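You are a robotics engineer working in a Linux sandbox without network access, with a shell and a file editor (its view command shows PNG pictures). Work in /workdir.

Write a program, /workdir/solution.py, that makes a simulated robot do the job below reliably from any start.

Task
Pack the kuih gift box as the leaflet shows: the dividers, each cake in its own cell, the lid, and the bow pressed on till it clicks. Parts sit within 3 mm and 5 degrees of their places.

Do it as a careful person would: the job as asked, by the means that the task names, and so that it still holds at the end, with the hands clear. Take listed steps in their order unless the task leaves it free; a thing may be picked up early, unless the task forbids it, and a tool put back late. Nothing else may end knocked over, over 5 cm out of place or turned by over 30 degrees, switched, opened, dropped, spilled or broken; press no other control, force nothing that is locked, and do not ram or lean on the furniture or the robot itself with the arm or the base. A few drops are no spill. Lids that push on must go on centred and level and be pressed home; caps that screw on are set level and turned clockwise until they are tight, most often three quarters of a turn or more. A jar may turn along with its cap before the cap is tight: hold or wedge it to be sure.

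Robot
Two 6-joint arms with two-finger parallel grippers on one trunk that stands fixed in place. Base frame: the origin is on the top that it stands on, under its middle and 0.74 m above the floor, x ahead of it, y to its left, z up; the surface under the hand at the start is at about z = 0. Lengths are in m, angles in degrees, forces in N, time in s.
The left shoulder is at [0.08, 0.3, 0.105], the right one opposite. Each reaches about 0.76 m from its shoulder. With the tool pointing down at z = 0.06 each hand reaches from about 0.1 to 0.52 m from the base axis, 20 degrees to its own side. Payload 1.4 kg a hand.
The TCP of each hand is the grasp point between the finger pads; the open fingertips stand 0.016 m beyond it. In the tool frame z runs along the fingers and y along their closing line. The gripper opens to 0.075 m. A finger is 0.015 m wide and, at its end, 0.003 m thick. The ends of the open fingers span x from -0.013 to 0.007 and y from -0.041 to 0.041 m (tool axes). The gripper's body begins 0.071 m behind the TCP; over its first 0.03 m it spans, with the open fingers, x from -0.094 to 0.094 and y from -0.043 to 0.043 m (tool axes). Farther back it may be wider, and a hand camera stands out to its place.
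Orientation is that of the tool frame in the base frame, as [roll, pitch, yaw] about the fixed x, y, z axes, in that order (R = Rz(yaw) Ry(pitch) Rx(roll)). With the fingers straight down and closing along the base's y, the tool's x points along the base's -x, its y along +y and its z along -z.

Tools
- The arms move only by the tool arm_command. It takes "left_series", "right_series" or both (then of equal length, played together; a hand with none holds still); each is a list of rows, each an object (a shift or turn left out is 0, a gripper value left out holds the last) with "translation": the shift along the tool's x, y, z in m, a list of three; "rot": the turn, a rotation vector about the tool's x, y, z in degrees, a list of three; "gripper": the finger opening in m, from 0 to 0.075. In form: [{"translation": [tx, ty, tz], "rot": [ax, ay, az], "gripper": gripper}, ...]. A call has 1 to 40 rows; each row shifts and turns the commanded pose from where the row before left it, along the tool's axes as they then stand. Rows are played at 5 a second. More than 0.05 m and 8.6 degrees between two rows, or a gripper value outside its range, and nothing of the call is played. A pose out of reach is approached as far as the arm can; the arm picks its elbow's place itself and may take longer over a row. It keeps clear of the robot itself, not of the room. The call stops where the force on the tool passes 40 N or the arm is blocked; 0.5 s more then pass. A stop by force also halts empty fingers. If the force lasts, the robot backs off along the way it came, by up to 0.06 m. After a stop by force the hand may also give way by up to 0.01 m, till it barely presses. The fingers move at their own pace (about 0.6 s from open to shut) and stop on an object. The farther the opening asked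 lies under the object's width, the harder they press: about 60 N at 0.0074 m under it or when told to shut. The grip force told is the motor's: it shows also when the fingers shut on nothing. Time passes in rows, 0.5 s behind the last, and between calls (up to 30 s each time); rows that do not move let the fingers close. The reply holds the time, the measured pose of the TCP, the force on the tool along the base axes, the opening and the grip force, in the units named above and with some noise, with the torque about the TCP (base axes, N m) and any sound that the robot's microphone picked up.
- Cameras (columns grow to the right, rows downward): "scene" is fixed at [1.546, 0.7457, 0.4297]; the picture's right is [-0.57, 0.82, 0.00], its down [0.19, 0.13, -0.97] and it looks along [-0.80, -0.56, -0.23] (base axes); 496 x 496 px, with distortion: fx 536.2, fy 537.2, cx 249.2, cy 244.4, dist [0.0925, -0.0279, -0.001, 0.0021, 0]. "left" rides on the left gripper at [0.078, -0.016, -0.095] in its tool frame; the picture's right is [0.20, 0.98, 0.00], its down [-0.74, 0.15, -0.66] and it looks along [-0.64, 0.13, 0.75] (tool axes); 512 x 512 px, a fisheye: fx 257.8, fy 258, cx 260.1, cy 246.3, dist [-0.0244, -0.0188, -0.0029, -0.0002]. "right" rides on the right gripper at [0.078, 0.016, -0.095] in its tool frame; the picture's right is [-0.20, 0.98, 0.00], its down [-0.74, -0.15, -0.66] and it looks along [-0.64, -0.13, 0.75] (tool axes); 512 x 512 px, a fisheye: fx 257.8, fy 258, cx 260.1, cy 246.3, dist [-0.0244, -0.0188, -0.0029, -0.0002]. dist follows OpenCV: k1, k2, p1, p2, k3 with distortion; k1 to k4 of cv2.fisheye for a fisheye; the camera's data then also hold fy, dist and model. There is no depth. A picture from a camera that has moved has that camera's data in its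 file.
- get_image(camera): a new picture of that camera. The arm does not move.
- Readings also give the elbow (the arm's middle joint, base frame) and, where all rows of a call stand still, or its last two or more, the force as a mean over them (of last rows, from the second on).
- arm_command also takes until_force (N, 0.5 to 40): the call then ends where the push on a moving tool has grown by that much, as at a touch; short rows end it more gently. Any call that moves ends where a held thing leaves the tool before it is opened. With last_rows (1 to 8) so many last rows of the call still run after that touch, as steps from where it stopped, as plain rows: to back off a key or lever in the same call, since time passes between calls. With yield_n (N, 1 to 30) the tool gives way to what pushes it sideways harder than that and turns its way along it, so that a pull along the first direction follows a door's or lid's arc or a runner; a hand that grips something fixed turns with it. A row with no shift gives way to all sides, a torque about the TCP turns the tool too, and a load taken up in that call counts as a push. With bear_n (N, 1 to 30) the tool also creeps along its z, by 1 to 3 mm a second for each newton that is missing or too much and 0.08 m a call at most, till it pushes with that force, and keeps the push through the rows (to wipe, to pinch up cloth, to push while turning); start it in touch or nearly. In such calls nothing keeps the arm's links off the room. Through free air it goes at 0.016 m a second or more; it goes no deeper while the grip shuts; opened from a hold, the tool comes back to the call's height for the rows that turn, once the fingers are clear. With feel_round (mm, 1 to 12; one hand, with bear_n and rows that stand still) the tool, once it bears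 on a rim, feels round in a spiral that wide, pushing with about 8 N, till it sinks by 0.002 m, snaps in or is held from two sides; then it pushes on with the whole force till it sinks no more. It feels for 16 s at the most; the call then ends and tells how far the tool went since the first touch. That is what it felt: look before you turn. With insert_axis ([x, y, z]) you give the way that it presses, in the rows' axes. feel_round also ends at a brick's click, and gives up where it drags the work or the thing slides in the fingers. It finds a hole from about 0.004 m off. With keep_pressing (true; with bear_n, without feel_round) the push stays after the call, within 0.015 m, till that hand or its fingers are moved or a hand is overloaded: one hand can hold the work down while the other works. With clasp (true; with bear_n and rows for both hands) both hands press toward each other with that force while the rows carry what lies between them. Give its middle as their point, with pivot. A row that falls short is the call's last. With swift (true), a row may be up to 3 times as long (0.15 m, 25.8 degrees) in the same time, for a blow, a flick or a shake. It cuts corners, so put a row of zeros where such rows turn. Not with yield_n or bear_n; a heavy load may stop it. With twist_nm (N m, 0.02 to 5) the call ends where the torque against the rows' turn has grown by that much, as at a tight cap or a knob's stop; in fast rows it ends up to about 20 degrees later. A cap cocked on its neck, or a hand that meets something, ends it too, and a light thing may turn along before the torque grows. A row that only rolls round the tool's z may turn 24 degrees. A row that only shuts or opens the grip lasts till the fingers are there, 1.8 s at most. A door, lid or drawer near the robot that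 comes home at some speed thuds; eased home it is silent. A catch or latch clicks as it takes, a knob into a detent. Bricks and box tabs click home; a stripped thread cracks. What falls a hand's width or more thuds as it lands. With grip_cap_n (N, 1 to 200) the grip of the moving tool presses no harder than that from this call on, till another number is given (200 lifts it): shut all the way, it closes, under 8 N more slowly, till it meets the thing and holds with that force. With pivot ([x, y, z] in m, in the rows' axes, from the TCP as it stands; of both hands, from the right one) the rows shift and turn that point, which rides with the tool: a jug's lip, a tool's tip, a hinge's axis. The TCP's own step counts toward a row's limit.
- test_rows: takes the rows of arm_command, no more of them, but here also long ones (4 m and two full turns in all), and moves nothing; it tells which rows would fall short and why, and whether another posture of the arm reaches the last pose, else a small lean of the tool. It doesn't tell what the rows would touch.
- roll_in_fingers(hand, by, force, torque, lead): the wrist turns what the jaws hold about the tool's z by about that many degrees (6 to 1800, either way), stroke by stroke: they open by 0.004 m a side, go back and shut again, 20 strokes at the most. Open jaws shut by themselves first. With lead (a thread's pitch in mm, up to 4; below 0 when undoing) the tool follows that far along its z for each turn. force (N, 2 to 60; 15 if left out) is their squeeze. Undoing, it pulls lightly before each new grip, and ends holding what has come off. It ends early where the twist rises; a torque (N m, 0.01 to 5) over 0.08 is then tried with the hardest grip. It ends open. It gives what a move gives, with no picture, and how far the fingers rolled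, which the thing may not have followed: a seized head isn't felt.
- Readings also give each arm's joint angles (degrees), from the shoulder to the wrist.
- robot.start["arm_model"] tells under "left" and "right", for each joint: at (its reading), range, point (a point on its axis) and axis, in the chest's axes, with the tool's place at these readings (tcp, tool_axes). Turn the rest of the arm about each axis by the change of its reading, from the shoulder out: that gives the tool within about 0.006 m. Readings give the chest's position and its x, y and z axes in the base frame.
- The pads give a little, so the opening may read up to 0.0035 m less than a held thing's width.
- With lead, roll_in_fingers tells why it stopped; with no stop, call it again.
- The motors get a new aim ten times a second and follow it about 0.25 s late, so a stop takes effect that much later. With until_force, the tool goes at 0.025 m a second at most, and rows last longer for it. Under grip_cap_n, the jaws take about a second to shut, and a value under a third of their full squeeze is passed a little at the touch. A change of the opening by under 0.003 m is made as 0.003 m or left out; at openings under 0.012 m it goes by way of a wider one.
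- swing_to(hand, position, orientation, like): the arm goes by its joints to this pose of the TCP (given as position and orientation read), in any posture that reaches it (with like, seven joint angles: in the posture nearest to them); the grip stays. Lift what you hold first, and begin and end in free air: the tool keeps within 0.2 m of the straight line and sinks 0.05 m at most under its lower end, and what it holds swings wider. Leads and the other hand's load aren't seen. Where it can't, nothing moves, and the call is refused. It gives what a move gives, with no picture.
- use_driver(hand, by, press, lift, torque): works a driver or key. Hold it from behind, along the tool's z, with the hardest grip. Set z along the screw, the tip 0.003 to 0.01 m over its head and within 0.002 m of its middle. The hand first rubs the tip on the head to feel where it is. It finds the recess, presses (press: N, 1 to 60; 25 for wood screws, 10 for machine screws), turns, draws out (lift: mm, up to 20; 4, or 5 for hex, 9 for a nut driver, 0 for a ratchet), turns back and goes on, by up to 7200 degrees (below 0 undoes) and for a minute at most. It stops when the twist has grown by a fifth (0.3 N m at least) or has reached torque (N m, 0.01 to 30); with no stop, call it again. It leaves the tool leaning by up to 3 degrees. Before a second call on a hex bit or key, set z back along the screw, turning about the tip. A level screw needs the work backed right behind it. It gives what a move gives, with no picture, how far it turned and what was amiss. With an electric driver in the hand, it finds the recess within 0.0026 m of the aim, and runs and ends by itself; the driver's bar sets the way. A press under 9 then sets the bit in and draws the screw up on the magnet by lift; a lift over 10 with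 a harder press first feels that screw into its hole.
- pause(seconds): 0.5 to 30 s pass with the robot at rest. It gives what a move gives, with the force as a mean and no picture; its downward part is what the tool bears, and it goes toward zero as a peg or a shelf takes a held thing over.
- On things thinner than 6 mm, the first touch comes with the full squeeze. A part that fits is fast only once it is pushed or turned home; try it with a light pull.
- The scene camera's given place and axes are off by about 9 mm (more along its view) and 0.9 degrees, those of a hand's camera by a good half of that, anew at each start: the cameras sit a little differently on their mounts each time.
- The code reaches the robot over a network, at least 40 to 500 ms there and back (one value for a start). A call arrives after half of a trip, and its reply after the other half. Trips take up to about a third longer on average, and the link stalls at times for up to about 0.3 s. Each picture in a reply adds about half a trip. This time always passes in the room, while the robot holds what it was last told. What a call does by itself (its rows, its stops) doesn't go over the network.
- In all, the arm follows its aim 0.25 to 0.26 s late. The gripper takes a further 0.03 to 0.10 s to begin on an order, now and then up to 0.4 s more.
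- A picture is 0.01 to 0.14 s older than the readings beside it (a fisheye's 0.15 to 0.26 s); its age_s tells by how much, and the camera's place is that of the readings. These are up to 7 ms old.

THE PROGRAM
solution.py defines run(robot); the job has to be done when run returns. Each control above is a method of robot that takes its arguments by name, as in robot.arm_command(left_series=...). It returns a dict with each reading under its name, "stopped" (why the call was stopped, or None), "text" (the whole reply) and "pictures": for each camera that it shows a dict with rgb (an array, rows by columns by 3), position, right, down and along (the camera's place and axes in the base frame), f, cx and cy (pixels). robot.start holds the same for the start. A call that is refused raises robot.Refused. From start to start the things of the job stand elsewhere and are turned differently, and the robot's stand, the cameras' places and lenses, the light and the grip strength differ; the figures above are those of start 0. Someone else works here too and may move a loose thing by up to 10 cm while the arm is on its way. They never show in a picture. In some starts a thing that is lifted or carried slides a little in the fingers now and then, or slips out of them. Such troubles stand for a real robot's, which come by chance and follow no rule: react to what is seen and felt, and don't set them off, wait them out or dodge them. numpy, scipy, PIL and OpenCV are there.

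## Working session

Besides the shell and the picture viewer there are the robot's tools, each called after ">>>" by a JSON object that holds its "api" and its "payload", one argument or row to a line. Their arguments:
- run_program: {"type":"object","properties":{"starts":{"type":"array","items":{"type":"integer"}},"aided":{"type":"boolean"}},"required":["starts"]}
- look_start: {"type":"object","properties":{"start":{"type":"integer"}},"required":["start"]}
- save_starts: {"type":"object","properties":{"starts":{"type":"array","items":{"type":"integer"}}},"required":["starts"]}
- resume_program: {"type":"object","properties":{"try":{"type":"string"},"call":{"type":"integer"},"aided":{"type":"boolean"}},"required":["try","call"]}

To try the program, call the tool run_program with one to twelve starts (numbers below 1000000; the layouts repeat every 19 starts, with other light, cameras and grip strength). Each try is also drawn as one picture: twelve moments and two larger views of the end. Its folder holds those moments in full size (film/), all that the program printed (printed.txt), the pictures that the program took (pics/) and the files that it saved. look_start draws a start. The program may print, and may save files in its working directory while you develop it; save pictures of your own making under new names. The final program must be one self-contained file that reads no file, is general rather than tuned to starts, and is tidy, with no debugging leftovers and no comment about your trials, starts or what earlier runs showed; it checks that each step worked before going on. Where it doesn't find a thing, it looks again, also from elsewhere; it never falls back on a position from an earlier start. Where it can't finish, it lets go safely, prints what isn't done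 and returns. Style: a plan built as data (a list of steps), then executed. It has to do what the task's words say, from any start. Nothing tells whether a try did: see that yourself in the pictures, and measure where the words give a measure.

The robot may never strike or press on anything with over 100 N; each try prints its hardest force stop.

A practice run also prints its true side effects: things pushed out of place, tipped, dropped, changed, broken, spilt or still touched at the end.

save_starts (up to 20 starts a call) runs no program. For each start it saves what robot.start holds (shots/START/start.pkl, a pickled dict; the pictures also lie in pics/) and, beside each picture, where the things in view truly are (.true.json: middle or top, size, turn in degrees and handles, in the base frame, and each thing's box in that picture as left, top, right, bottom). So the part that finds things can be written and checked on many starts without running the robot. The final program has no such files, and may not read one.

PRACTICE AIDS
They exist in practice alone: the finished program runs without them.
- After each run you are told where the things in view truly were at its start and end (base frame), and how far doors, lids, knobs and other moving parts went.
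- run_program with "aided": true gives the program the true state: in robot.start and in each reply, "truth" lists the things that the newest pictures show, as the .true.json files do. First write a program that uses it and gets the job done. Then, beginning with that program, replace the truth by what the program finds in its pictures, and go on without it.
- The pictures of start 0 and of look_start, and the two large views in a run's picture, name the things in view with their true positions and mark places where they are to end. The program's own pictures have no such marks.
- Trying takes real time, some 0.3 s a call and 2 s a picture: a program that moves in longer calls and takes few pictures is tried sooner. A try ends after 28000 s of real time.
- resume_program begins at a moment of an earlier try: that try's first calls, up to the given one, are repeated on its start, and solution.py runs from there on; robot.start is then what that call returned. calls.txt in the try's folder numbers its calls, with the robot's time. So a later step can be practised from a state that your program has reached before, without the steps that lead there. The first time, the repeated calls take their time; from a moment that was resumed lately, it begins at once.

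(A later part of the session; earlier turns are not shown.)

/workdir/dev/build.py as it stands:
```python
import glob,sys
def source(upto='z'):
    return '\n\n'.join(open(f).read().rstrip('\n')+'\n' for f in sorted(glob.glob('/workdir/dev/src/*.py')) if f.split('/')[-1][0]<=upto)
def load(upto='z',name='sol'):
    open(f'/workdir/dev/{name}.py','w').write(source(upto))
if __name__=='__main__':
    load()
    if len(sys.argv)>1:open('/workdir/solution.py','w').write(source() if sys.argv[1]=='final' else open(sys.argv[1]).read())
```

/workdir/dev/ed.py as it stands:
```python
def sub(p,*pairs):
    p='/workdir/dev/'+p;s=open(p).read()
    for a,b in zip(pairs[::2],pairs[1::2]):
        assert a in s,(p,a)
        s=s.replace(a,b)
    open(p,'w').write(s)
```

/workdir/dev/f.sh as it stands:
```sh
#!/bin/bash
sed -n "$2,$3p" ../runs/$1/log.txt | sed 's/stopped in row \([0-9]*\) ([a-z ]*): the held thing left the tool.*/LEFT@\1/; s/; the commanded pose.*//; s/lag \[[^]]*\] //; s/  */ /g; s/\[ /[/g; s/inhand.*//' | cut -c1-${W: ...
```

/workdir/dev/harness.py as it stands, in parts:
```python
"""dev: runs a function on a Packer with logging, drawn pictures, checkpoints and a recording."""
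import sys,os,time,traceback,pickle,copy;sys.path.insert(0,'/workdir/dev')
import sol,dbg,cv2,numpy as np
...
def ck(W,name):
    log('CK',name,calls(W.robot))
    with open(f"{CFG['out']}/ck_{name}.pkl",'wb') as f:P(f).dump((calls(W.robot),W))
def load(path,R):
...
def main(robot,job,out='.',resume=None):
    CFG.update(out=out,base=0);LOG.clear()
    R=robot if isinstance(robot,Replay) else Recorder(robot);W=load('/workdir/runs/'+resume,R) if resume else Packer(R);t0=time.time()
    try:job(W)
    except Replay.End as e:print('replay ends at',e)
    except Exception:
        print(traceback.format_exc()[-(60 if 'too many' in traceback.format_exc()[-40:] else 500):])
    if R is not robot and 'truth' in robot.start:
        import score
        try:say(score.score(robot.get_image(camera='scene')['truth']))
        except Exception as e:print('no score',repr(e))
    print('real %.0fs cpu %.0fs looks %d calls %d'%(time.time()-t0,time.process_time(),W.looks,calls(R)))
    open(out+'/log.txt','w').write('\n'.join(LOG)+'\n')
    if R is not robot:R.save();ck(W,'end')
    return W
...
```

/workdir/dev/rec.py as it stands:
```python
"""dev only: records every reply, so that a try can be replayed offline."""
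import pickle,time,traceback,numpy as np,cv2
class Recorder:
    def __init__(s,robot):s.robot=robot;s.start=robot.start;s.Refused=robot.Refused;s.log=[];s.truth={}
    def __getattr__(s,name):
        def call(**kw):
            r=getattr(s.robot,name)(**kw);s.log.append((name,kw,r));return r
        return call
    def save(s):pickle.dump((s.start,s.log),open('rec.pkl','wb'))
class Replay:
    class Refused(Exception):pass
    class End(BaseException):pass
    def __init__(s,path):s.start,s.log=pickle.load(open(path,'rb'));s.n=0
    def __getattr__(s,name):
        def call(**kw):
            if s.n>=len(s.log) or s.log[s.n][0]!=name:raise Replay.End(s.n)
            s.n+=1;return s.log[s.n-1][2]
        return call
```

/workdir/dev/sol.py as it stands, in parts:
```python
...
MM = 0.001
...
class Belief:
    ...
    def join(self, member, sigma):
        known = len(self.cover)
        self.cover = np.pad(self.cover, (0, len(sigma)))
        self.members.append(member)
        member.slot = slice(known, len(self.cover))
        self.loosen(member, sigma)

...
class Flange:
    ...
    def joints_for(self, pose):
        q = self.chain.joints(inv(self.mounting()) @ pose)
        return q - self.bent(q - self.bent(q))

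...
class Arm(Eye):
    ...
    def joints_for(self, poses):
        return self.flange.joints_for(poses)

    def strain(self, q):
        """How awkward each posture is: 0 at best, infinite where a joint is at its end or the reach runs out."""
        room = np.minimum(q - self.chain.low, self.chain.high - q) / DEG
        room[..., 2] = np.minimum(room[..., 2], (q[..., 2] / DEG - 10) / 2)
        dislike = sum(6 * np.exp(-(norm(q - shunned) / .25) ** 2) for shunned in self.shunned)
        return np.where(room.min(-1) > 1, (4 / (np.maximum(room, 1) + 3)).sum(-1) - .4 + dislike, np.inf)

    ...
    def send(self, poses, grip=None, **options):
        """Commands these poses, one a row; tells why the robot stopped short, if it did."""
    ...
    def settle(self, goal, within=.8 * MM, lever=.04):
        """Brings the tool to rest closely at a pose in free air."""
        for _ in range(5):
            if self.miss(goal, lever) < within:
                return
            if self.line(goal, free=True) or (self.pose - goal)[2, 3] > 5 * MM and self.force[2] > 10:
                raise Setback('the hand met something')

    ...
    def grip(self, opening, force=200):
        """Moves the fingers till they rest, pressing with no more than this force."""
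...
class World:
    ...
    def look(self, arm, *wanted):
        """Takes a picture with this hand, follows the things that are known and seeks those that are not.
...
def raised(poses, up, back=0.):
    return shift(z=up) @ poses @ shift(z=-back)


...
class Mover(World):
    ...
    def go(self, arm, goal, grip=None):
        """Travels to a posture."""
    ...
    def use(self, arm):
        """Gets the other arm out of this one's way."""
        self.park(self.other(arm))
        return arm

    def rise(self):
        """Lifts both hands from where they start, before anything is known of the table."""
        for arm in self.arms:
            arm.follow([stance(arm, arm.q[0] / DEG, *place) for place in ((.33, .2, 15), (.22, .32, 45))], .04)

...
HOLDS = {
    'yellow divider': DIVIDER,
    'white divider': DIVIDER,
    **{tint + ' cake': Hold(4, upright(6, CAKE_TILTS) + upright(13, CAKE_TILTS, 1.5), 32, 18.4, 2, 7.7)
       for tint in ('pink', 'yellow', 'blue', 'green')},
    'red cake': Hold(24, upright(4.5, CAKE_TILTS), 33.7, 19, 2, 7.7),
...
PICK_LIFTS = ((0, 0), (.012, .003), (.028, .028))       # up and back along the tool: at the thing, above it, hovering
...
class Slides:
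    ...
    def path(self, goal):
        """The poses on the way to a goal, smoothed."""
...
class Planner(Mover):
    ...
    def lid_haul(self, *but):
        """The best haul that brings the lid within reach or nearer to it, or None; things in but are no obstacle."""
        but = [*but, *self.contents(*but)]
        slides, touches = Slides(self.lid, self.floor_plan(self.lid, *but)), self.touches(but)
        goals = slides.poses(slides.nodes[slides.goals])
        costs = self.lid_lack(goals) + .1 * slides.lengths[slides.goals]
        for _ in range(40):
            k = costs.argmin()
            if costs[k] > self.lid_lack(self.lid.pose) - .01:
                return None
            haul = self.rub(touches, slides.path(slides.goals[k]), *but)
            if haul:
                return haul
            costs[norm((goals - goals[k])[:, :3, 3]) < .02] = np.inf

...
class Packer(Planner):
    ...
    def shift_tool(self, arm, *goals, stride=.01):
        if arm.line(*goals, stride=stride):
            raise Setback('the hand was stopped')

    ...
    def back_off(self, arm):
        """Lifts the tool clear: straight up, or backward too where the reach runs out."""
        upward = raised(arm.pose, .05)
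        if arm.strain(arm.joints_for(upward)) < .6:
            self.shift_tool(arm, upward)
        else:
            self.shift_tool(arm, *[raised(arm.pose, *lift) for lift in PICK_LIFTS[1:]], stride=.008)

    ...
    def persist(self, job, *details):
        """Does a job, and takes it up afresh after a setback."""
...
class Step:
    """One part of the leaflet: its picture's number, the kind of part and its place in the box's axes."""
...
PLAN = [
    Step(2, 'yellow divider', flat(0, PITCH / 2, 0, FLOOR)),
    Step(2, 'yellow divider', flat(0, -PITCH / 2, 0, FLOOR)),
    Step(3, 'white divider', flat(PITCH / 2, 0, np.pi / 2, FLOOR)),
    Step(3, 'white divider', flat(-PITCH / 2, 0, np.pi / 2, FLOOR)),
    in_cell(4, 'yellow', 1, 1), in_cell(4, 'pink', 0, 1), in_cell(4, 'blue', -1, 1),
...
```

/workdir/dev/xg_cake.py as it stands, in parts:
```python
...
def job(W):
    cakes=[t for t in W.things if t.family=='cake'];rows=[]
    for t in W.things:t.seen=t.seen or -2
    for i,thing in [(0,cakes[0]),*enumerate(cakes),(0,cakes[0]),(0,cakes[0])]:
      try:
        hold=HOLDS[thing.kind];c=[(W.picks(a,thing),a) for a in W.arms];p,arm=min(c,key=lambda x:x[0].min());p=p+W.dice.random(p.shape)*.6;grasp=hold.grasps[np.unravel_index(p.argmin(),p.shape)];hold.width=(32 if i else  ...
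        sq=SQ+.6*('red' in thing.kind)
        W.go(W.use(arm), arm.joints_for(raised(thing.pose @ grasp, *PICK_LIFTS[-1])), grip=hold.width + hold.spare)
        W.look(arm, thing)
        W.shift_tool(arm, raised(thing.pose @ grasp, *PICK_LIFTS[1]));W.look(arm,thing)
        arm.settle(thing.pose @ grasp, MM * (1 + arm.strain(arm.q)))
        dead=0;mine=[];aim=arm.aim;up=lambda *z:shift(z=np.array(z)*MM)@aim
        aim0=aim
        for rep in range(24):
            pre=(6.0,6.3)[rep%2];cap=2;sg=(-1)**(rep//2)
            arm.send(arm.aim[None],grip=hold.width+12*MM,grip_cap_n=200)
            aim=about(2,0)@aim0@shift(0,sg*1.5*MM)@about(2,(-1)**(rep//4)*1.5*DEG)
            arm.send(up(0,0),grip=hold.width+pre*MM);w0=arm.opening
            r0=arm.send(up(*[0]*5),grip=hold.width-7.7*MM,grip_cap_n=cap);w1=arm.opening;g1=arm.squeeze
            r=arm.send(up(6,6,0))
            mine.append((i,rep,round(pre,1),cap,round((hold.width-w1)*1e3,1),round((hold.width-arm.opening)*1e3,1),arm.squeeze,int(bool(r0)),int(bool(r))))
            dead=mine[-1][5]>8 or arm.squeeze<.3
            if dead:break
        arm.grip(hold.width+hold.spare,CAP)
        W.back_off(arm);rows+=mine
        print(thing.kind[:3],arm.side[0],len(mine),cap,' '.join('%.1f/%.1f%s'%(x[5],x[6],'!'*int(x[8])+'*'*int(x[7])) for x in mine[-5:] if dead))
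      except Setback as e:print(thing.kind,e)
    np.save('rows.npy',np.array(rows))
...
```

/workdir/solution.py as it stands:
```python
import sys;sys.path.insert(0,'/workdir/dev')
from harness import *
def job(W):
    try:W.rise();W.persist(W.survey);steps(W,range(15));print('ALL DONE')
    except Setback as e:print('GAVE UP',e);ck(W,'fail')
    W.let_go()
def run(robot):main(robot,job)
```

```bash
cd /workdir/dev; cat > xg.py <<'E'
import sys;sys.path.insert(0,'/workdir/dev')
from harness import *
M={'direct':[(6.1,200),(-3.6,200)],'steps':[(2.8,200),(-.4,200),(-3.6,200)],'cap2':[(6.1,200),(-4.5,2)],'cap4':[(6.1,200),(-3.6,4)],'far':[(-3.6,200)]}
def job(W):
    for step,name in zip(PLAN[4:13],ORDER):
        way=W.way(step);thing=way.thing;hold=HOLDS[thing.kind];grasp=way.grasp;arm=way.arm
        W.packed[Step(0,'x',0)]=thing
        W.go(W.use(arm), arm.joints_for(raised(thing.pose @ grasp, *PICK_LIFTS[-1])), grip=hold.width + hold.spare)
        W.look(arm, thing)
        W.shift_tool(arm, raised(thing.pose @ grasp, *PICK_LIFTS[1]))
        W.look(arm, thing)
        arm.settle(thing.pose @ grasp, MM * (1 + arm.strain(arm.q)))
        out=[]
        for rep in range(8):
            for d,c in M[name]:
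                r=arm.send(arm.aim[None].repeat(2 if c>8 else 6,0),grip=hold.width+d*MM,grip_cap_n=c)
            out.append('%.1f/%.1f%s'%(arm.opening*1e3,arm.squeeze,'!' if r else ''))
            arm.grip(hold.width+(8 if rep%2 else 14)*MM)
        print(name,thing.kind,W.things.index(thing),' '.join(out))
        W.back_off(arm)
ORDER=['direct','steps','cap2','steps','cap4','far','direct','cap2','steps']
def run(robot):main(robot,job,resume='065_start21/ck_4.pkl')
E
python3 build.py xg.py; grep "CK 4" ../runs/065_start21/log.txt
```

```text
CK 4 118
```

>>> {"api": "resume_program", "payload": {
  "try": "065_start21",
  "call": 118
}}

```text
start 21: the program ran to its end; ended at 551 s after 294 calls; force stops 0; side effects: kuih piece3 broken; kuih piece4 broken; picture: runs/066_start21/film.png
truly, at the start (base frame, m): gift box middle [0.315, -0.266, 0.019], turned -40.0 degrees; yellow divider middle [0.115, -0.179, 0.017], turned -11.0 degrees; yellow divider middle [0.121, -0.148, 0.017], turned -11.0 degrees; white divider middle [0.127, -0.117, 0.017], turned -11.0 degrees; white divider middle [0.133, -0.085, 0.017], turned -11.0 degrees; yellow tapioca cake middle [0.552, -0.418, 0.018], turned -82.0 degrees; pink layer cake middle [0.473, -0.369, 0.018], turned -75.0 degrees; blue rice cake middle [0.567, -0.482, 0.018], turned -79.0 degrees; green rice cake middle [0.537, -0.354, 0.018], turned -72.0 degrees; red bean cake middle [0.503, -0.497, 0.017], turned -76.0 degrees; green rice cake middle [0.601, -0.339, 0.018], turned -80.0 degrees; blue rice cake middle [0.632, -0.467, 0.018], turned -73.0 degrees; pink layer cake middle [0.488, -0.433, 0.018], turned -77.0 degrees; yellow tapioca cake middle [0.617, -0.403, 0.018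], turned -81.0 degrees; clear lid middle [0.317, 0.087, 0.016], turned 71.0 degrees; ribbon bow middle [0.456, -0.083, 0.018], turned 63.0 degrees
truly, at the end (base frame, m): gift box middle [0.316, -0.265, 0.019], turned -40.0 degrees; yellow divider middle [0.336, -0.242, 0.017], turned -40.0 degrees; yellow divider middle [0.297, -0.289, 0.017], turned -40.0 degrees; white divider middle [0.293, -0.246, 0.017], turned 51.0 degrees; white divider middle [0.34, -0.285, 0.017], turned -130.0 degrees; yellow tapioca cake middle [0.552, -0.418, 0.018], turned -82.0 degrees; pink layer cake middle [0.473, -0.368, 0.018], turned -75.0 degrees; blue rice cake middle [0.568, -0.481, 0.018], turned -79.0 degrees; green rice cake middle [0.538, -0.353, 0.018], turned -72.0 degrees; red bean cake middle [0.503, -0.498, 0.017], turned -76.0 degrees; green rice cake middle [0.602, -0.339, 0.018], turned -79.0 degrees; blue rice cake middle [0.632, -0.468, 0.018], turned -73.0 degrees; pink layer cake middle [0.489, -0.434, 0.018], turned -77.0 degrees; yellow tapioca cake middle [0.62, -0.403, 0.018], turned -81.0 degrees; clear lid middle [0.317, 0.087, 0.016], turned 71.0 degrees; ribbon bow middle [0.456, -0.083, 0.018], turned 63.0 degrees
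direct yellow cake 10 28.5/2.5! 27.5/3.7 27.2/4.5 28.5/2.5! 27.2/4.5! 28.5/1.8! 27.2/3.7! 28.8/3.2
steps pink cake 15 26.9/4.5 26.9/4.6 26.9/4.7 26.9/4.9 26.9/5.5 26.9/4.5 26.9/4.4 26.9/4.6
cap2 blue cake 11 28.5/2.4 29.8/1.3 26.6/4.8! 28.2/2.7 27.2/4.1! 29.4/1.6 28.8/2.3 29.4/2.2
steps red cake 6 29.1/3.8! 28.8/3.8 30.1/0.9 30.1/0.7 30.1/0.7 30.1/0.1 30.1/0.4 30.4/0.3
cap4 green cake 12 26.9/4.8! 27.2/3.2! 31.7/2.8 28.5/0.1! 29.4/0.1 29.4/0.0 29.4/0.1 28.5/0.1
far green cake 18 27.5/3.0! 28.2/2.5! 28.5/2.7! 27.8/2.9! 27.5/3.7! 27.5/3.3! 27.2/3.2! 28.8/2.3
direct blue cake 17 27.5/3.7! 27.2/4.7! 28.5/2.3! 27.2/3.7! 28.8/2.6 27.8/3.5! 27.2/4.5 28.5/2.3!
cap2 pink cake 9 29.1/3.3 31.7/2.7 30.1/2.9 31.4/2.4 30.1/2.9 31.7/3.1 31.0/3.0 31.7/3.0
steps yellow cake 16 27.5/3.5 27.2/4.5 27.2/4.9 27.2/4.2 28.5/2.8! 27.2/4.3 27.2/4.4 26.9/4.3
real 316s cpu 11s looks 59 calls 412
```

```bash
cd /workdir/dev; cat > xg.py <<'E'
import sys;sys.path.insert(0,'/workdir/dev')
from harness import *
V=[(6.1,2,7.7),(6.1,1,7.7),(6.1,2,5.5),(6.1,1,5.5),(7.7,2,7.7),(7.7,1,7.7)]
def job(W):
    W.rise();W.persist(W.survey);ck(W,'s');rows=[]
    for n,step in enumerate(PLAN[4:13]):
      try:
        way=W.way(step);thing=way.thing;hold=HOLDS[thing.kind];grasp=way.grasp;arm=way.arm
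        W.packed[Step(0,'x',0)]=thing
        W.go(W.use(arm), arm.joints_for(raised(thing.pose @ grasp, *PICK_LIFTS[-1])), grip=hold.width + hold.spare)
        W.look(arm, thing)
        W.go(arm, arm.joints_for(raised(thing.pose @ grasp, *PICK_LIFTS[-1])))
        W.shift_tool(arm, raised(thing.pose @ grasp, *PICK_LIFTS[1]))
        W.look(arm, thing)
        arm.settle(thing.pose @ grasp, MM * (1 + arm.strain(arm.q)))
        bad=0
        for rep in range(30):
            v=(rep+n)%len(V);up,cap,lim=V[v]
            arm.send(arm.aim[None],grip=hold.width+up*MM,grip_cap_n=200);w0=arm.opening
            r=arm.send(arm.aim[None].repeat(5,0),grip=hold.width-lim*MM,grip_cap_n=cap);a=(arm.opening,arm.squeeze,bool(r))
            r=arm.send(arm.aim[None])
            rows.append((W.things.index(thing),thing.kind,rep,V[v],hold.width,w0,a,(arm.opening,arm.squeeze,bool(r))))
            arm.send(arm.aim[None],grip=hold.width+14*MM,grip_cap_n=200)
            bad=bad+1 if a[0]<hold.width-4.5*MM and a[1]<1.5 else 0
            if bad>1:break
        W.back_off(arm)
      except Setback as e:print(e)
    pickle.dump(rows,open('rows.pkl','wb'))
def run(robot):main(robot,job)
E
python3 build.py xg.py
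cat > ag.py <<'E'
import pickle,sys,glob,numpy as np,collections
D=collections.defaultdict(list)
for f in sorted(glob.glob(f'../runs/{sys.argv[1]}*/rows.pkl')):
    R=pickle.load(open(f,'rb'))
    for i in sorted({r[0] for r in R}):
        rs=[r for r in R if r[0]==i];dep=[(r[4]-r[7][0])*1e3 for r in rs]
        res=[d-r[7][1]/.85 for d,r in zip(dep,rs)]
        k=next((j for j in range(len(rs)) if res[j]>2.6 and np.median(res[j:j+3])>2.2),None)
        if k is not None:print(f.split('/')[2],rs[0][1],'BROKE',k,' | '.join('%s %.1f>%.1f/%.1f%s>%.1f/%.1f'%(r[3],r[5]*1e3,r[6][0]*1e3,r[6][1],'!'*r[6][2],r[7][0]*1e3,r[7][1]) for r in rs[max(k-1,0):k+2]))
        for r,d in list(zip(rs,dep))[:k]:D[r[3]].append((d,r[7][1],r[6][2] or r[7][2],(r[5]-r[4])*1e3))
for v,x in D.items():
    x=np.array(x);print(v,len(x),'depth hist',np.histogram(x[:,0],np.arange(-1,10))[0],'F p5/50/95/max',np.percentile(x[:,1],[5,50,95,100]).round(1),'left',int(x[:,2].sum()))
E
```

```text
(no output)
```

>>> {"api": "run_program", "payload": {
  "starts": [20,27],
  "aided": true
}}

```text
start 20: the program ran to its end; ended at 1590 s after 1108 calls; force stops 0; side effects: kuih piece2 broken; kuih piece6 broken; picture: runs/067_start20/film.png
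truly, at the start (base frame, m): gift box middle [0.291, 0.213, 0.019], turned -133.0 degrees; yellow divider middle [0.416, 0.408, 0.017], turned -132.0 degrees; yellow divider middle [0.44, 0.386, 0.017], turned -132.0 degrees; white divider middle [0.464, 0.365, 0.017], turned -132.0 degrees; white divider middle [0.488, 0.344, 0.017], turned -132.0 degrees; yellow tapioca cake middle [0.199, -0.057, 0.018], turned -138.0 degrees; pink layer cake middle [0.196, 0.036, 0.018], turned -131.0 degrees; blue rice cake middle [0.154, -0.105, 0.018], turned -135.0 degrees; green rice cake middle [0.244, -0.009, 0.018], turned -128.0 degrees; red bean cake middle [0.106, -0.06, 0.017], turned -132.0 degrees; green rice cake middle [0.292, -0.054, 0.018], turned -136.0 degrees; blue rice cake middle [0.201, -0.15, 0.018], turned -129.0 degrees; pink layer cake middle [0.151, -0.012, 0.018], turned -133.0 degrees; yellow tapioca cake middle [0.247, -0.102, 0.018], turned -137.0 degrees; clear lid middle [0.626, 0.262, 0.016], turned -121.0 degrees; ribbon bow middle [0.404, 0.067, 0.018], turned -86.0 degrees
truly, at the end (base frame, m): gift box middle [0.291, 0.213, 0.019], turned -133.0 degrees; yellow divider middle [0.416, 0.408, 0.017], turned -132.0 degrees; yellow divider middle [0.44, 0.386, 0.017], turned -132.0 degrees; white divider middle [0.464, 0.365, 0.017], turned -132.0 degrees; white divider middle [0.488, 0.344, 0.017], turned -132.0 degrees; yellow tapioca cake middle [0.199, -0.056, 0.018], turned -138.0 degrees; pink layer cake middle [0.197, 0.038, 0.018], turned -131.0 degrees; blue rice cake middle [0.152, -0.106, 0.018], turned -135.0 degrees; green rice cake middle [0.243, -0.011, 0.018], turned -128.0 degrees; red bean cake middle [0.105,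 -0.058, 0.017], turned -132.0 degrees; green rice cake middle [0.293, -0.054, 0.018], turned -135.0 degrees; blue rice cake middle [0.201, -0.151, 0.018], turned -129.0 degrees; pink layer cake middle [0.15, -0.012, 0.018], turned -133.0 degrees; yellow tapioca cake middle [0.249, -0.1, 0.018], turned -137.0 degrees; clear lid middle [0.626, 0.262, 0.016], turned -121.0 degrees; ribbon bow middle [0.404, 0.067, 0.018], turned -86.0 degrees
SCORE 15 parts, worst cl 339.6 mm, yd 89 deg | 201.7 197.8 229.3 231.4 266.1 313.1 140.5 206.0 272.7 293.0 204.6 229.4 328.7 339.6 189.6
real 1475s cpu 19s looks 28 calls 1107

start 27: the program ran to its end; ended at 1530 s after 1177 calls; force stops 0; side effects: none; picture: runs/067_start27/film.png
truly, at the start (base frame, m): gift box middle [0.319, 0.327, 0.019], turned -128.0 degrees; yellow divider middle [0.487, 0.551, 0.017], turned -147.0 degrees; yellow divider middle [0.504, 0.525, 0.017], turned -147.0 degrees; white divider middle [0.522, 0.498, 0.017], turned -147.0 degrees; white divider middle [0.539, 0.471, 0.017], turned -147.0 degrees; yellow tapioca cake middle [0.238, 0.041, 0.018], turned -146.0 degrees; pink layer cake middle [0.249, 0.134, 0.018], turned -139.0 degrees; blue rice cake middle [0.187, 0.0, 0.018], turned -143.0 degrees; green rice cake middle [0.29, 0.083, 0.018], turned -136.0 degrees; red bean cake middle [0.146, 0.052, 0.017], turned -140.0 degrees; green rice cake middle [0.331, 0.031, 0.018], turned -144.0 degrees; blue rice cake middle [0.228, -0.051, 0.018], turned -137.0 degrees; pink layer cake middle [0.197, 0.093, 0.018], turned -141.0 degrees; yellow tapioca cake middle [0.28, -0.01, 0.018], turned -145.0 degrees; clear lid middle [0.577, 0.257, 0.016], turned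 -51.0 degrees; ribbon bow middle [0.404, 0.173, 0.018], turned -172.0 degrees
truly, at the end (base frame, m): gift box middle [0.319, 0.327, 0.019], turned -128.0 degrees; yellow divider middle [0.487, 0.551, 0.017], turned -147.0 degrees; yellow divider middle [0.504, 0.525, 0.017], turned -147.0 degrees; white divider middle [0.522, 0.498, 0.017], turned -147.0 degrees; white divider middle [0.539, 0.471, 0.017], turned -147.0 degrees; yellow tapioca cake middle [0.237, 0.041, 0.018], turned -147.0 degrees; pink layer cake middle [0.248, 0.133, 0.018], turned -139.0 degrees; blue rice cake middle [0.189, 0.001, 0.018], turned -143.0 degrees; green rice cake middle [0.29, 0.082, 0.018], turned -136.0 degrees; red bean cake middle [0.146, 0.052, 0.017], turned -136.0 degrees; green rice cake middle [0.331, 0.03, 0.018], turned -144.0 degrees; blue rice cake middle [0.23, -0.051, 0.018], turned -137.0 degrees; pink layer cake middle [0.197, 0.092, 0.018], turned -142.0 degrees; yellow tapioca cake middle [0.28, -0.011, 0.018], turned -145.0 degrees; clear lid middle [0.577, 0.257, 0.016], turned -51.0 degrees; ribbon bow middle [0.404, 0.173, 0.018], turned -172.0 degrees
SCORE 15 parts, worst yc 330.8 mm, yd 71 deg | 249.5 240.6 260.9 254.8 275.5 330.8 149.7 205.1 278.4 308.9 221.3 261.9 324.9 268.6 181.1
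real 1445s cpu 19s looks 28 calls 1176
```

```bash
cd /workdir/dev; python3 ag.py 067; python3 - <<'E'
import pickle
R=pickle.load(open('../runs/067_start20/rows.pkl','rb'))
for i in sorted({r[0] for r in R}):
    rs=[r for r in R if r[0]==i]
    if 'blue' in rs[0][1]:print(rs[0][1],rs[0][3],' '.join('%.1f/%.1f%s'%(r[7][0]*1e3,r[7][1],'!'*(r[6][2] or r[7][2])) for r in rs))
E
```

```text
067_start20 blue cake BROKE 12 (6.1, 1, 7.7) 37.8>31.9/0.9>24.8/10.6 | (6.1, 2, 5.5) 38.3>19.7/14.7!>26.7/0.0 | (6.1, 1, 5.5) 37.8>25.7/0.1>25.7/0.1
067_start20 blue cake BROKE 3 (6.1, 2, 5.5) 38.6>28.9/1.9>28.9/1.7 | (6.1, 1, 5.5) 38.1>25.7/2.7!>26.2/0.0 | (7.7, 2, 7.7) 40.2>24.3/2.0!>24.6/2.3
(6.1, 1, 5.5) 82 depth hist [ 1 39 10 14  7  9  2  0  0  0] F p5/50/95/max [0.6 1.6 3.7 4.6] left 2
(7.7, 2, 7.7) 82 depth hist [ 0  2 10 18  4 24 22  1  1  0] F p5/50/95/max [ 1.2  3.6  5.5 13.6] left 0
(7.7, 1, 7.7) 82 depth hist [ 0  6 41 32  0  1  1  0  1  0] F p5/50/95/max [0.6 1.3 2.7 7.4] left 0
(6.1, 2, 7.7) 83 depth hist [ 0  8  0 18 35 15  4  3  0  0] F p5/50/95/max [1.3 2.2 4.4 5. ] left 0
(6.1, 1, 7.7) 83 depth hist [ 2 22 13 22  5 17  1  0  1  0] F p5/50/95/max [ 0.5  1.5  3.9 10.6] left 0
(6.1, 2, 5.5) 83 depth hist [ 0  6  1 28 25 13  7  3  0  0] F p5/50/95/max [1.3 2.3 4.7 7.6] left 7
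blue cake (6.1, 2, 5.5) 28.6/2.4 30.8/1.3 27.0/4.4 30.0/1.0 28.6/1.8 29.2/2.1 29.4/1.5 31.6/0.7 27.0/4.6 30.0/1.1 28.6/2.4 24.8/10.6 26.7/0.0! 25.7/0.1 25.1/1.8 22.7/3.4 25.1/2.2 22.7/2.8 25.7/0.1 25.1/2.3 24.3/2.1! 24.8/2.9
blue cake (6.1, 2, 7.7) 31.3/2.0 27.5/3.9 28.9/1.7 26.2/0.0! 24.6/2.3! 24.0/2.9 22.7/2.4 24.8/1.0 25.1/0.4 25.1/0.8 23.5/2.2 24.0/1.9 22.7/2.5 23.0/1.4 25.4/1.5 26.2/0.1 23.8/2.6 24.0/2.6 23.0/2.0 25.1/1.1 25.1/0.7
```

```bash
cd /workdir/dev; cat > /tmp/p.py <<'E'
from ed import sub
sub('xg.py',"V=[(6.1,2,7.7),(6.1,1,7.7),(6.1,2,5.5),(6.1,1,5.5),(7.7,2,7.7),(7.7,1,7.7)]","V=[(6,200,1.2),(6,200,2.2),(2.3,200,1.2),(1.5,200,2.2),(14,200,1.7)]",
"            arm.send(arm.aim[None],grip=hold.width+up*MM,grip_cap_n=200);w0=arm.opening\n","            if up<14:arm.send(arm.aim[None],grip=hold.width+up*MM,grip_cap_n=200)\n            w0=arm.opening\n",
"repeat(5,0)","repeat(2,0)","range(30)","range(35)","a[0]<hold.width-4.5*MM and a[1]<1.5","a[1]<.35")
sub('ag.py',"res[j]>2.6 and np.median(res[j:j+3])>2.2","max(r[7][1] for r in rs[j:j+3])<.5")
E
python3 - < /tmp/p.py; python3 build.py xg.py
```

```text
(no output)
```

>>> {"api": "run_program", "payload": {
  "starts": [20,21],
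  "aided": true
}}

```text
start 20: the program ran to its end; ended at 473 s after 347 calls; force stops 0; side effects: kuih piece0 broken; kuih piece3 broken; kuih piece4 broken; kuih piece8 broken; picture: runs/068_start20/film.png
truly, at the start (base frame, m): gift box middle [0.291, 0.213, 0.019], turned -133.0 degrees; yellow divider middle [0.416, 0.408, 0.017], turned -132.0 degrees; yellow divider middle [0.44, 0.386, 0.017], turned -132.0 degrees; white divider middle [0.464, 0.365, 0.017], turned -132.0 degrees; white divider middle [0.488, 0.344, 0.017], turned -132.0 degrees; yellow tapioca cake middle [0.199, -0.057, 0.018], turned -138.0 degrees; pink layer cake middle [0.196, 0.036, 0.018], turned -131.0 degrees; blue rice cake middle [0.154, -0.105, 0.018], turned -135.0 degrees; green rice cake middle [0.244, -0.009, 0.018], turned -128.0 degrees; red bean cake middle [0.106, -0.06, 0.017], turned -132.0 degrees; green rice cake middle [0.292, -0.054, 0.018], turned -136.0 degrees; blue rice cake middle [0.201, -0.15, 0.018], turned -129.0 degrees; pink layer cake middle [0.151, -0.012, 0.018], turned -133.0 degrees; yellow tapioca cake middle [0.247, -0.102, 0.018], turned -137.0 degrees; clear lid middle [0.626, 0.262, 0.016], turned -121.0 degrees; ribbon bow middle [0.404, 0.067, 0.018], turned -86.0 degrees
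truly, at the end (base frame, m): gift box middle [0.291, 0.213, 0.019], turned -133.0 degrees; yellow divider middle [0.416, 0.408, 0.017], turned -132.0 degrees; yellow divider middle [0.44, 0.386, 0.017], turned -132.0 degrees; white divider middle [0.464, 0.365, 0.017], turned -132.0 degrees; white divider middle [0.488, 0.344, 0.017], turned -132.0 degrees; yellow tapioca cake middle [0.199, -0.057, 0.018], turned -139.0 degrees; pink layer cake middle [0.197, 0.037, 0.018], turned -131.0 degrees; blue rice cake middle [0.153, -0.105, 0.018], turned -135.0 degrees; green rice cake middle [0.244, -0.009, 0.018], turned -128.0 degrees; red bean cake middle [0.105, -0.061, 0.017], turned -132.0 degrees; green rice cake middle [0.292, -0.054, 0.018], turned -136.0 degrees; blue rice cake middle [0.2, -0.15, 0.018], turned -129.0 degrees; pink layer cake middle [0.151, -0.012, 0.018], turned -134.0 degrees; yellow tapioca cake middle [0.247, -0.102, 0.018], turned -137.0 degrees; clear lid middle [0.626, 0.262, 0.016], turned -121.0 degrees; ribbon bow middle [0.404, 0.067, 0.018], turned -86.0 degrees
SCORE 15 parts, worst cl 339.6 mm, yd 89 deg | 201.7 197.8 229.3 231.4 267.1 314.8 141.5 205.5 271.3 292.3 202.3 229.6 331.2 339.6 189.6
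real 410s cpu 16s looks 28 calls 346

start 21: the program ran to its end; ended at 506 s after 478 calls; force stops 0; side effects: kuih piece0 broken; kuih piece1 broken; kuih piece3 broken; kuih piece6 broken; kuih piece7 broken; picture: runs/068_start21/film.png
truly, at the start (base frame, m): gift box middle [0.315, -0.266, 0.019], turned -40.0 degrees; yellow divider middle [0.115, -0.179, 0.017], turned -11.0 degrees; yellow divider middle [0.121, -0.148, 0.017], turned -11.0 degrees; white divider middle [0.127, -0.117, 0.017], turned -11.0 degrees; white divider middle [0.133, -0.085, 0.017], turned -11.0 degrees; yellow tapioca cake middle [0.552, -0.418, 0.018], turned -82.0 degrees; pink layer cake middle [0.473, -0.369, 0.018], turned -75.0 degrees; blue rice cake middle [0.567, -0.482, 0.018], turned -79.0 degrees; green rice cake middle [0.537, -0.354, 0.018], turned -72.0 degrees; red bean cake middle [0.503, -0.497, 0.017], turned -76.0 degrees; green rice cake middle [0.601, -0.339, 0.018], turned -80.0 degrees; blue rice cake middle [0.632, -0.467, 0.018], turned -73.0 degrees; pink layer cake middle [0.488, -0.433, 0.018], turned -77.0 degrees; yellow tapioca cake middle [0.617, -0.403, 0.018], turned -81.0 degrees; clear lid middle [0.317, 0.087, 0.016], turned 71.0 degrees; ribbon bow middle [0.456, -0.083, 0.018], turned 63.0 degrees
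truly, at the end (base frame, m): gift box middle [0.315, -0.266, 0.019], turned -40.0 degrees; yellow divider middle [0.115, -0.179, 0.017], turned -11.0 degrees; yellow divider middle [0.121, -0.148, 0.017], turned -11.0 degrees; white divider middle [0.127, -0.117, 0.017], turned -11.0 degrees; white divider middle [0.133, -0.085, 0.017], turned -11.0 degrees; yellow tapioca cake middle [0.553, -0.418, 0.018], turned -82.0 degrees; pink layer cake middle [0.472, -0.369, 0.018], turned -75.0 degrees; blue rice cake middle [0.567, -0.481, 0.018], turned -79.0 degrees; green rice cake middle [0.537, -0.353, 0.018], turned -72.0 degrees; red bean cake middle [0.503, -0.498, 0.017], turned -75.0 degrees; green rice cake middle [0.602, -0.338, 0.018], turned -80.0 degrees; blue rice cake middle [0.632, -0.467, 0.018], turned -72.0 degrees; pink layer cake middle [0.489, -0.433, 0.018], turned -77.0 degrees; yellow tapioca cake middle [0.617, -0.401, 0.018], turned -81.0 degrees; clear lid middle [0.317, 0.087, 0.016], turned 71.0 degrees; ribbon bow middle [0.456, -0.083, 0.018], turned 63.0 degrees
SCORE 15 parts, worst cl 354.0 mm, wd 61 deg | 211.5 224.5 209.4 226.3 220.4 258.8 190.5 244.8 276.5 330.2 181.7 242.5 298.6 354.0 235.0
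real 474s cpu 19s looks 27 calls 477
```

```bash
cd /workdir/dev; python3 ag.py 068
```

```text
068_start20 pink cake BROKE 4 (14, 200, 1.7) 45.9>29.2/2.4>28.9/2.2 | (6, 200, 1.2) 38.1>31.1/0.0>31.1/0.1 | (6, 200, 2.2) 38.1>30.0/0.1>30.0/0.0
068_start20 yellow cake BROKE 6 (6, 200, 1.2) 38.1>31.9/0.0>31.1/1.3 | (6, 200, 2.2) 37.8>29.4/0.0>29.4/0.1
068_start20 blue cake BROKE 4 (14, 200, 1.7) 45.9>30.0/1.7>30.0/1.2 | (6, 200, 1.2) 38.1>31.1/0.0>31.1/0.0 | (6, 200, 2.2) 38.1>30.0/0.0>30.0/0.0
068_start20 green cake BROKE 0 (6, 200, 1.2) 38.3>31.9/0.0>31.3/0.0 | (6, 200, 2.2) 38.3>29.4/0.1>29.4/0.0
068_start20 pink cake BROKE 0 (2.3, 200, 1.2) 34.0>31.1/0.0>31.1/0.1 | (1.5, 200, 2.2) 33.2>30.0/0.1>30.0/0.1
068_start20 yellow cake BROKE 1 (1.5, 200, 2.2) 33.2>28.4/2.6>28.4/2.7 | (14, 200, 1.7) 46.4>29.7/0.1>29.7/0.1 | (6, 200, 1.2) 37.8>30.8/0.1>30.8/0.1
068_start20 blue cake BROKE 0 (2.3, 200, 1.2) 34.0>30.8/0.0>30.8/0.1 | (1.5, 200, 2.2) 34.0>30.0/0.1>30.0/0.0
068_start20 green cake BROKE 6 (14, 200, 1.7) 45.9>30.2/1.0>30.2/0.7 | (6, 200, 1.2) 38.1>28.9/1.9>31.9/0.4 | (6, 200, 2.2) 37.8>30.2/0.1>30.2/0.0
068_start21 pink cake BROKE 2 (2.3, 200, 1.2) 34.6>30.7/0.8>30.7/1.5 | (1.5, 200, 2.2) 33.9>30.1/0.1>30.1/0.1 | (14, 200, 1.7) 46.1>30.1/0.2>30.1/0.0
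068_start21 yellow cake BROKE 6 (6, 200, 1.2) 37.8>31.0/1.3>31.0/1.1 | (6, 200, 2.2) 37.8>30.1/0.1>30.1/0.0 | (2.3, 200, 1.2) 34.2>31.0/0.1>31.0/0.1
068_start21 blue cake BROKE 0 (2.3, 200, 1.2) 33.9>30.7/0.0>30.7/0.0 | (1.5, 200, 2.2) 33.9>29.8/0.1>29.8/0.2
068_start21 green cake BROKE 0 (6, 200, 1.2) 37.8>30.7/0.0>30.7/0.0 | (6, 200, 2.2) 37.8>29.8/0.1>29.8/0.2
068_start21 pink cake BROKE 24 (6, 200, 1.2) 37.8>31.0/2.5>31.0/1.6 | (6, 200, 2.2) 37.8>30.1/0.0>30.1/0.1 | (2.3, 200, 1.2) 34.2>31.0/0.0>31.0/0.1
068_start21 yellow cake BROKE 9 (6, 200, 2.2) 37.8>30.1/2.2>29.8/1.2 | (2.3, 200, 1.2) 33.9>30.7/0.0>30.7/0.0 | (1.5, 200, 2.2) 33.6>29.8/0.1>29.8/0.1
068_start21 blue cake BROKE 0 (6, 200, 2.2) 37.8>30.1/0.0>30.1/0.0 | (2.3, 200, 1.2) 33.9>31.0/0.1>31.0/0.1
068_start21 green cake BROKE 6 (14, 200, 1.7) 45.8>30.1/1.1>30.1/1.3 | (6, 200, 1.2) 38.1>31.0/0.1>31.0/0.0 | (6, 200, 2.2) 37.8>29.8/0.1>29.8/0.1
(1.5, 200, 2.2) 27 depth hist [ 0  0  1 13 13  0  0  0  0  0] F p5/50/95/max [1.3 2.1 2.9 3. ] left 13
(14, 200, 1.7) 28 depth hist [ 0  0 15 11  2  0  0  0  0  0] F p5/50/95/max [0.8 2.  2.9 3.2] left 14
(6, 200, 1.2) 26 depth hist [ 0  5 14  7  0  0  0  0  0  0] F p5/50/95/max [0.1 1.4 2.9 3.3] left 10
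(6, 200, 2.2) 26 depth hist [ 0  0  0 17  9  0  0  0  0  0] F p5/50/95/max [1.1 2.  2.8 2.9] left 11
(2.3, 200, 1.2) 25 depth hist [ 0  3  8 14  0  0  0  0  0  0] F p5/50/95/max [0.1 1.8 3.2 3.2] left 10
```

```bash
cd /workdir/dev; cat > /tmp/p.py <<'E'
from ed import sub
sub('xg.py',"V=[(6,200,1.2),(6,200,2.2),(2.3,200,1.2),(1.5,200,2.2),(14,200,1.7)]","V=[(6,200,3.6),(14,200,3.6),(6,200,4.4),(14,200,4.4),(6,2.6,7.7),(5.6,1.7,7.7)]",
"repeat(2,0)","repeat(2 if cap>8 else 5,0)","range(35)","range(42)","a[1]<.35","(hold.width-a[0])*1e3-a[1]/.85>2.6")
sub('ag.py',"max(r[7][1] for r in rs[j:j+3])<.5","res[j]>2.2 and np.median(res[j:j+3])>2.")
E
python3 - < /tmp/p.py; python3 build.py xg.py
```

```text
(no output)
```

>>> {"api": "run_program", "payload": {
  "starts": [20,21],
  "aided": true
}}

```text
start 20: the program ran to its end; ended at 1463 s after 1136 calls; force stops 0; side effects: kuih piece3 broken; kuih piece4 broken; picture: runs/069_start20/film.png
truly, at the start (base frame, m): gift box middle [0.291, 0.213, 0.019], turned -133.0 degrees; yellow divider middle [0.416, 0.408, 0.017], turned -132.0 degrees; yellow divider middle [0.44, 0.386, 0.017], turned -132.0 degrees; white divider middle [0.464, 0.365, 0.017], turned -132.0 degrees; white divider middle [0.488, 0.344, 0.017], turned -132.0 degrees; yellow tapioca cake middle [0.199, -0.057, 0.018], turned -138.0 degrees; pink layer cake middle [0.196, 0.036, 0.018], turned -131.0 degrees; blue rice cake middle [0.154, -0.105, 0.018], turned -135.0 degrees; green rice cake middle [0.244, -0.009, 0.018], turned -128.0 degrees; red bean cake middle [0.106, -0.06, 0.017], turned -132.0 degrees; green rice cake middle [0.292, -0.054, 0.018], turned -136.0 degrees; blue rice cake middle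 [0.201, -0.15, 0.018], turned -129.0 degrees; pink layer cake middle [0.151, -0.012, 0.018], turned -133.0 degrees; yellow tapioca cake middle [0.247, -0.102, 0.018], turned -137.0 degrees; clear lid middle [0.626, 0.262, 0.016], turned -121.0 degrees; ribbon bow middle [0.404, 0.067, 0.018], turned -86.0 degrees
truly, at the end (base frame, m): gift box middle [0.291, 0.213, 0.019], turned -133.0 degrees; yellow divider middle [0.416, 0.408, 0.017], turned -132.0 degrees; yellow divider middle [0.44, 0.386, 0.017], turned -132.0 degrees; white divider middle [0.464, 0.365, 0.017], turned -132.0 degrees; white divider middle [0.488, 0.344, 0.017], turned -132.0 degrees; yellow tapioca cake middle [0.2, -0.057, 0.018], turned -138.0 degrees; pink layer cake middle [0.197, 0.036, 0.018], turned -132.0 degrees; blue rice cake middle [0.151, -0.107, 0.018], turned -135.0 degrees; green rice cake middle [0.245, -0.009, 0.018], turned -128.0 degrees; red bean cake middle [0.106, -0.06, 0.017], turned -131.0 degrees; green rice cake middle [0.294, -0.055, 0.018], turned -135.0 degrees; blue rice cake middle [0.201, -0.154, 0.018], turned -129.0 degrees; pink layer cake middle [0.15, -0.012, 0.018], turned -133.0 degrees; yellow tapioca cake middle [0.248, -0.102, 0.018], turned -137.0 degrees; clear lid middle [0.626, 0.262, 0.016], turned -121.0 degrees; ribbon bow middle [0.404, 0.067, 0.018], turned -86.0 degrees
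SCORE 15 parts, worst cl 339.6 mm, yd 89 deg | 201.7 197.8 229.3 231.4 267.0 315.0 142.4 206.0 274.1 295.8 201.9 230.2 329.8 339.6 189.6
real 1455s cpu 19s looks 28 calls 1135

start 21: the program ran to its end; ended at 1353 s after 1296 calls; force stops 0; side effects: kuih piece4 broken; kuih piece5 broken; kuih piece6 broken; picture: runs/069_start21/film.png
truly, at the start (base frame, m): gift box middle [0.315, -0.266, 0.019], turned -40.0 degrees; yellow divider middle [0.115, -0.179, 0.017], turned -11.0 degrees; yellow divider middle [0.121, -0.148, 0.017], turned -11.0 degrees; white divider middle [0.127, -0.117, 0.017], turned -11.0 degrees; white divider middle [0.133, -0.085, 0.017], turned -11.0 degrees; yellow tapioca cake middle [0.552, -0.418, 0.018], turned -82.0 degrees; pink layer cake middle [0.473, -0.369, 0.018], turned -75.0 degrees; blue rice cake middle [0.567, -0.482, 0.018], turned -79.0 degrees; green rice cake middle [0.537, -0.354, 0.018], turned -72.0 degrees; red bean cake middle [0.503, -0.497, 0.017], turned -76.0 degrees; green rice cake middle [0.601, -0.339, 0.018], turned -80.0 degrees; blue rice cake middle [0.632, -0.467, 0.018], turned -73.0 degrees; pink layer cake middle [0.488, -0.433, 0.018], turned -77.0 degrees; yellow tapioca cake middle [0.617, -0.403, 0.018], turned -81.0 degrees; clear lid middle [0.317, 0.087, 0.016], turned 71.0 degrees; ribbon bow middle [0.456, -0.083, 0.018], turned 63.0 degrees
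truly, at the end (base frame, m): gift box middle [0.315, -0.266, 0.019], turned -40.0 degrees; yellow divider middle [0.115, -0.179, 0.017], turned -11.0 degrees; yellow divider middle [0.121, -0.148, 0.017], turned -11.0 degrees; white divider middle [0.127, -0.117, 0.017], turned -11.0 degrees; white divider middle [0.133, -0.085, 0.017], turned -11.0 degrees; yellow tapioca cake middle [0.553, -0.417, 0.018], turned -81.0 degrees; pink layer cake middle [0.473, -0.368, 0.018], turned -74.0 degrees; blue rice cake middle [0.575, -0.484, 0.018], turned -79.0 degrees; green rice cake middle [0.538, -0.353, 0.018], turned -71.0 degrees; red bean cake middle [0.502, -0.497, 0.017], turned -76.0 degrees; green rice cake middle [0.604, -0.337, 0.018], turned -79.0 degrees; blue rice cake middle [0.636, -0.466, 0.018], turned -72.0 degrees; pink layer cake middle [0.489, -0.433, 0.018], turned -77.0 degrees; yellow tapioca cake middle [0.619, -0.402, 0.018], turned -81.0 degrees; clear lid middle [0.317, 0.087, 0.016], turned 71.0 degrees; ribbon bow middle [0.456, -0.083, 0.018], turned 63.0 degrees
SCORE 15 parts, worst cl 354.0 mm, wd 61 deg | 211.5 224.5 209.4 226.3 219.7 261.1 190.4 244.8 284.9 333.6 182.6 244.4 297.2 354.0 235.0
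real 1399s cpu 24s looks 27 calls 1295
```

```bash
cd /workdir/dev; python3 ag.py 069 | cut -c1-220
```

```text
069_start20 red cake BROKE 3 (5.6, 1.7, 7.7) 39.7>31.1/1.8>31.1/1.6 | (6, 200, 3.6) 40.2>30.0/0.0!>30.0/0.2 | (14, 200, 3.6) 48.1>30.0/0.1>30.0/0.2
069_start20 green cake BROKE 27 (14, 200, 3.6) 45.6>27.3/1.7!>27.3/2.6 | (6, 200, 4.4) 38.3>27.8/1.8!>27.8/1.5 | (14, 200, 4.4) 45.6>28.1/1.2>28.1/1.8
069_start20 yellow cake BROKE 10 (5.6, 1.7, 7.7) 37.5>23.8/7.7!>23.8/8.0 | (6, 200, 3.6) 37.8>26.7/2.1>26.7/2.2 | (14, 200, 3.6) 45.9>27.0/2.0>27.0/1.6
069_start20 green cake BROKE 10 (14, 200, 3.6) 46.2>28.6/1.8>28.6/2.2 | (6, 200, 4.4) 37.8>25.1/4.7>28.1/0.1 | (14, 200, 4.4) 45.9>28.1/0.1>28.1/0.0
069_start21 red cake BROKE 24 (6, 200, 4.4) 40.0>29.8/2.2>29.8/3.5 | (14, 200, 4.4) 47.7>29.4/0.1!>29.4/0.3 | (6, 2.6, 7.7) 39.4>26.9/2.0>27.2/1.9
069_start21 blue cake BROKE 11 (6, 2.6, 7.7) 37.8>25.6/19.9!>25.3/4.8 | (5.6, 1.7, 7.7) 37.4>28.5/1.0>28.5/1.1 | (6, 200, 3.6) 37.8>27.2/2.6>27.2/2.1
069_start21 green cake BROKE 20 (6, 200, 3.6) 38.1>28.5/3.0!>28.5/2.4 | (14, 200, 3.6) 46.4>28.2/0.6!>28.2/0.0 | (6, 200, 4.4) 38.1>27.2/0.4>27.2/0.2
(14, 200, 4.4) 94 depth hist [ 0  0  0  0 10 44 40  0  0  0] F p5/50/95/max [2.7 3.8 5.5 6.3] left 62
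(6, 2.6, 7.7) 95 depth hist [ 0  8  1 12 55  5 10  4  0  0] F p5/50/95/max [1.7 2.5 5.7 7.2] left 1
(5.6, 1.7, 7.7) 96 depth hist [ 0 13  8 14 13 11 34  1  0  2] F p5/50/95/max [1.5 3.2 5.4 9.5] left 2
(14, 200, 3.6) 94 depth hist [ 0  0  0  1 54 34  5  0  0  0] F p5/50/95/max [2.1 2.8 4.2 4.9] left 70
(6, 200, 4.4) 93 depth hist [ 0  0  0  0 29 27 37  0  0  0] F p5/50/95/max [2.6 3.7 5.6 6. ] left 52
(6, 200, 3.6) 95 depth hist [ 0  0  0  0 52 42  1  0  0  0] F p5/50/95/max [2.  2.8 4.3 4.8] left 71
```

```bash
cd /workdir/dev; cat > /tmp/p.py <<'E'
from ed import sub
sub('xg.py',"V=[(6,200,3.6),(14,200,3.6),(6,200,4.4),(14,200,4.4),(6,2.6,7.7),(5.6,1.7,7.7)]","V=[(7.3,1,7.7),(7.0,1,7.7),(6.7,1,7.7),(7.0,1.4,7.7)]","range(42)","range(40)")
sub('harness.py',"if R is not robot and 'truth' in robot.start:","if R is not robot and 'truth' in robot.start and len(W.packed)>9:")
E
python3 - < /tmp/p.py; python3 build.py xg.py; grep -n -B8 -A12 "SETBACK the arm was stopped" ../runs/065_start23/log.txt | sed 's/stopped in row \([0-9]*\) ([a-z ]*): the held thing left the tool.*/LEFT@\1/; s/; the commanded pose.*//; s/lag \[[^]]*\] //; s/  */ /g; s/\[ /[/g; s/inhand.*//; s/miss.*//' | cut -c1-120
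```

```text
548- 483 t811 r 3 p [287.8 -199.5 28.2] F [0.3 0.1 -0.6] w61.8 g0.0 
549- 484 t812 r 3 p [287.4 -199.2 27.6] F [-1.8 -0.6 -0.2] w61.8 g0.1 
550- 485 t813 r 3 p [286.6 -199.5 27.6] F [0.1 0.2 -1.9] w61.8 g0.1 
551- 486 t814 r 2 p [286.8 -199. 29.6] F [1.6 0.7 -0.1] w50.8 g0.1 
552- 487 t816 r 5 p [286.8 -198.9 29.7] F [-0.2 -0.2 -0.1] w42.3 g2.4 
553- 488 t818 r 8 p [286.4 -198.7 80.6] F [-0.4 1.9 -4.6] w42.3 g1.8 
554-look 137 right bow:79/186/3611/105 
555- 490 t822 r 17 p [412.2 -50.3 144.5] F [-0.1 -0.1 0.6] w30.4 g0.0 LEFT@10
556:SETBACK the arm was stopped on its way
557- 491 t823 r 4 p [412.3 -50.3 144.4] F [-0.4 -0.1 -0.5] w30.4 g0.0 
558- 492 t826 r 7 p [411. -69.1 112.1] F [-1.6 -0.8 -0.3] w30.4 g0.1 
559-look 138 right bow:76/212/2992/114 
560-WAY bow right 0.9 tilt 28 at [-2.3 4. 28.6]
561- 494 t828 r 10 p [382. -102. 82.] F [3.9 2.2 1. ] w62.6 g0.0 
562-look 139 right bow:70/198/2698/104 
563- 496 t831 r 7 p [389.9 -94.2 42.9] F [0.2 0.1 0.9] w62.6 g0.1 
564-look 140 right bow:58/236/3723/104 
565- 498 t833 r 4 p [390.3 -92.4 27.8] F [0.7 -0.3 1.9] w62.6 g0.0 
566- 499 t834 r 3 p [390.3 -92.4 27.8] F [-1.3 -0.6 -0. ] w62.6 g0.1 
567- 500 t835 r 3 p [390.9 -91.7 27.1] F [-3.7 -1.4 -0.7] w62.6 g0.1 
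568- 501 t837 r 3 p [391. -91.6 27.2] F [-1.4 -0.9 -0.3] w62.6 g0.0 
```

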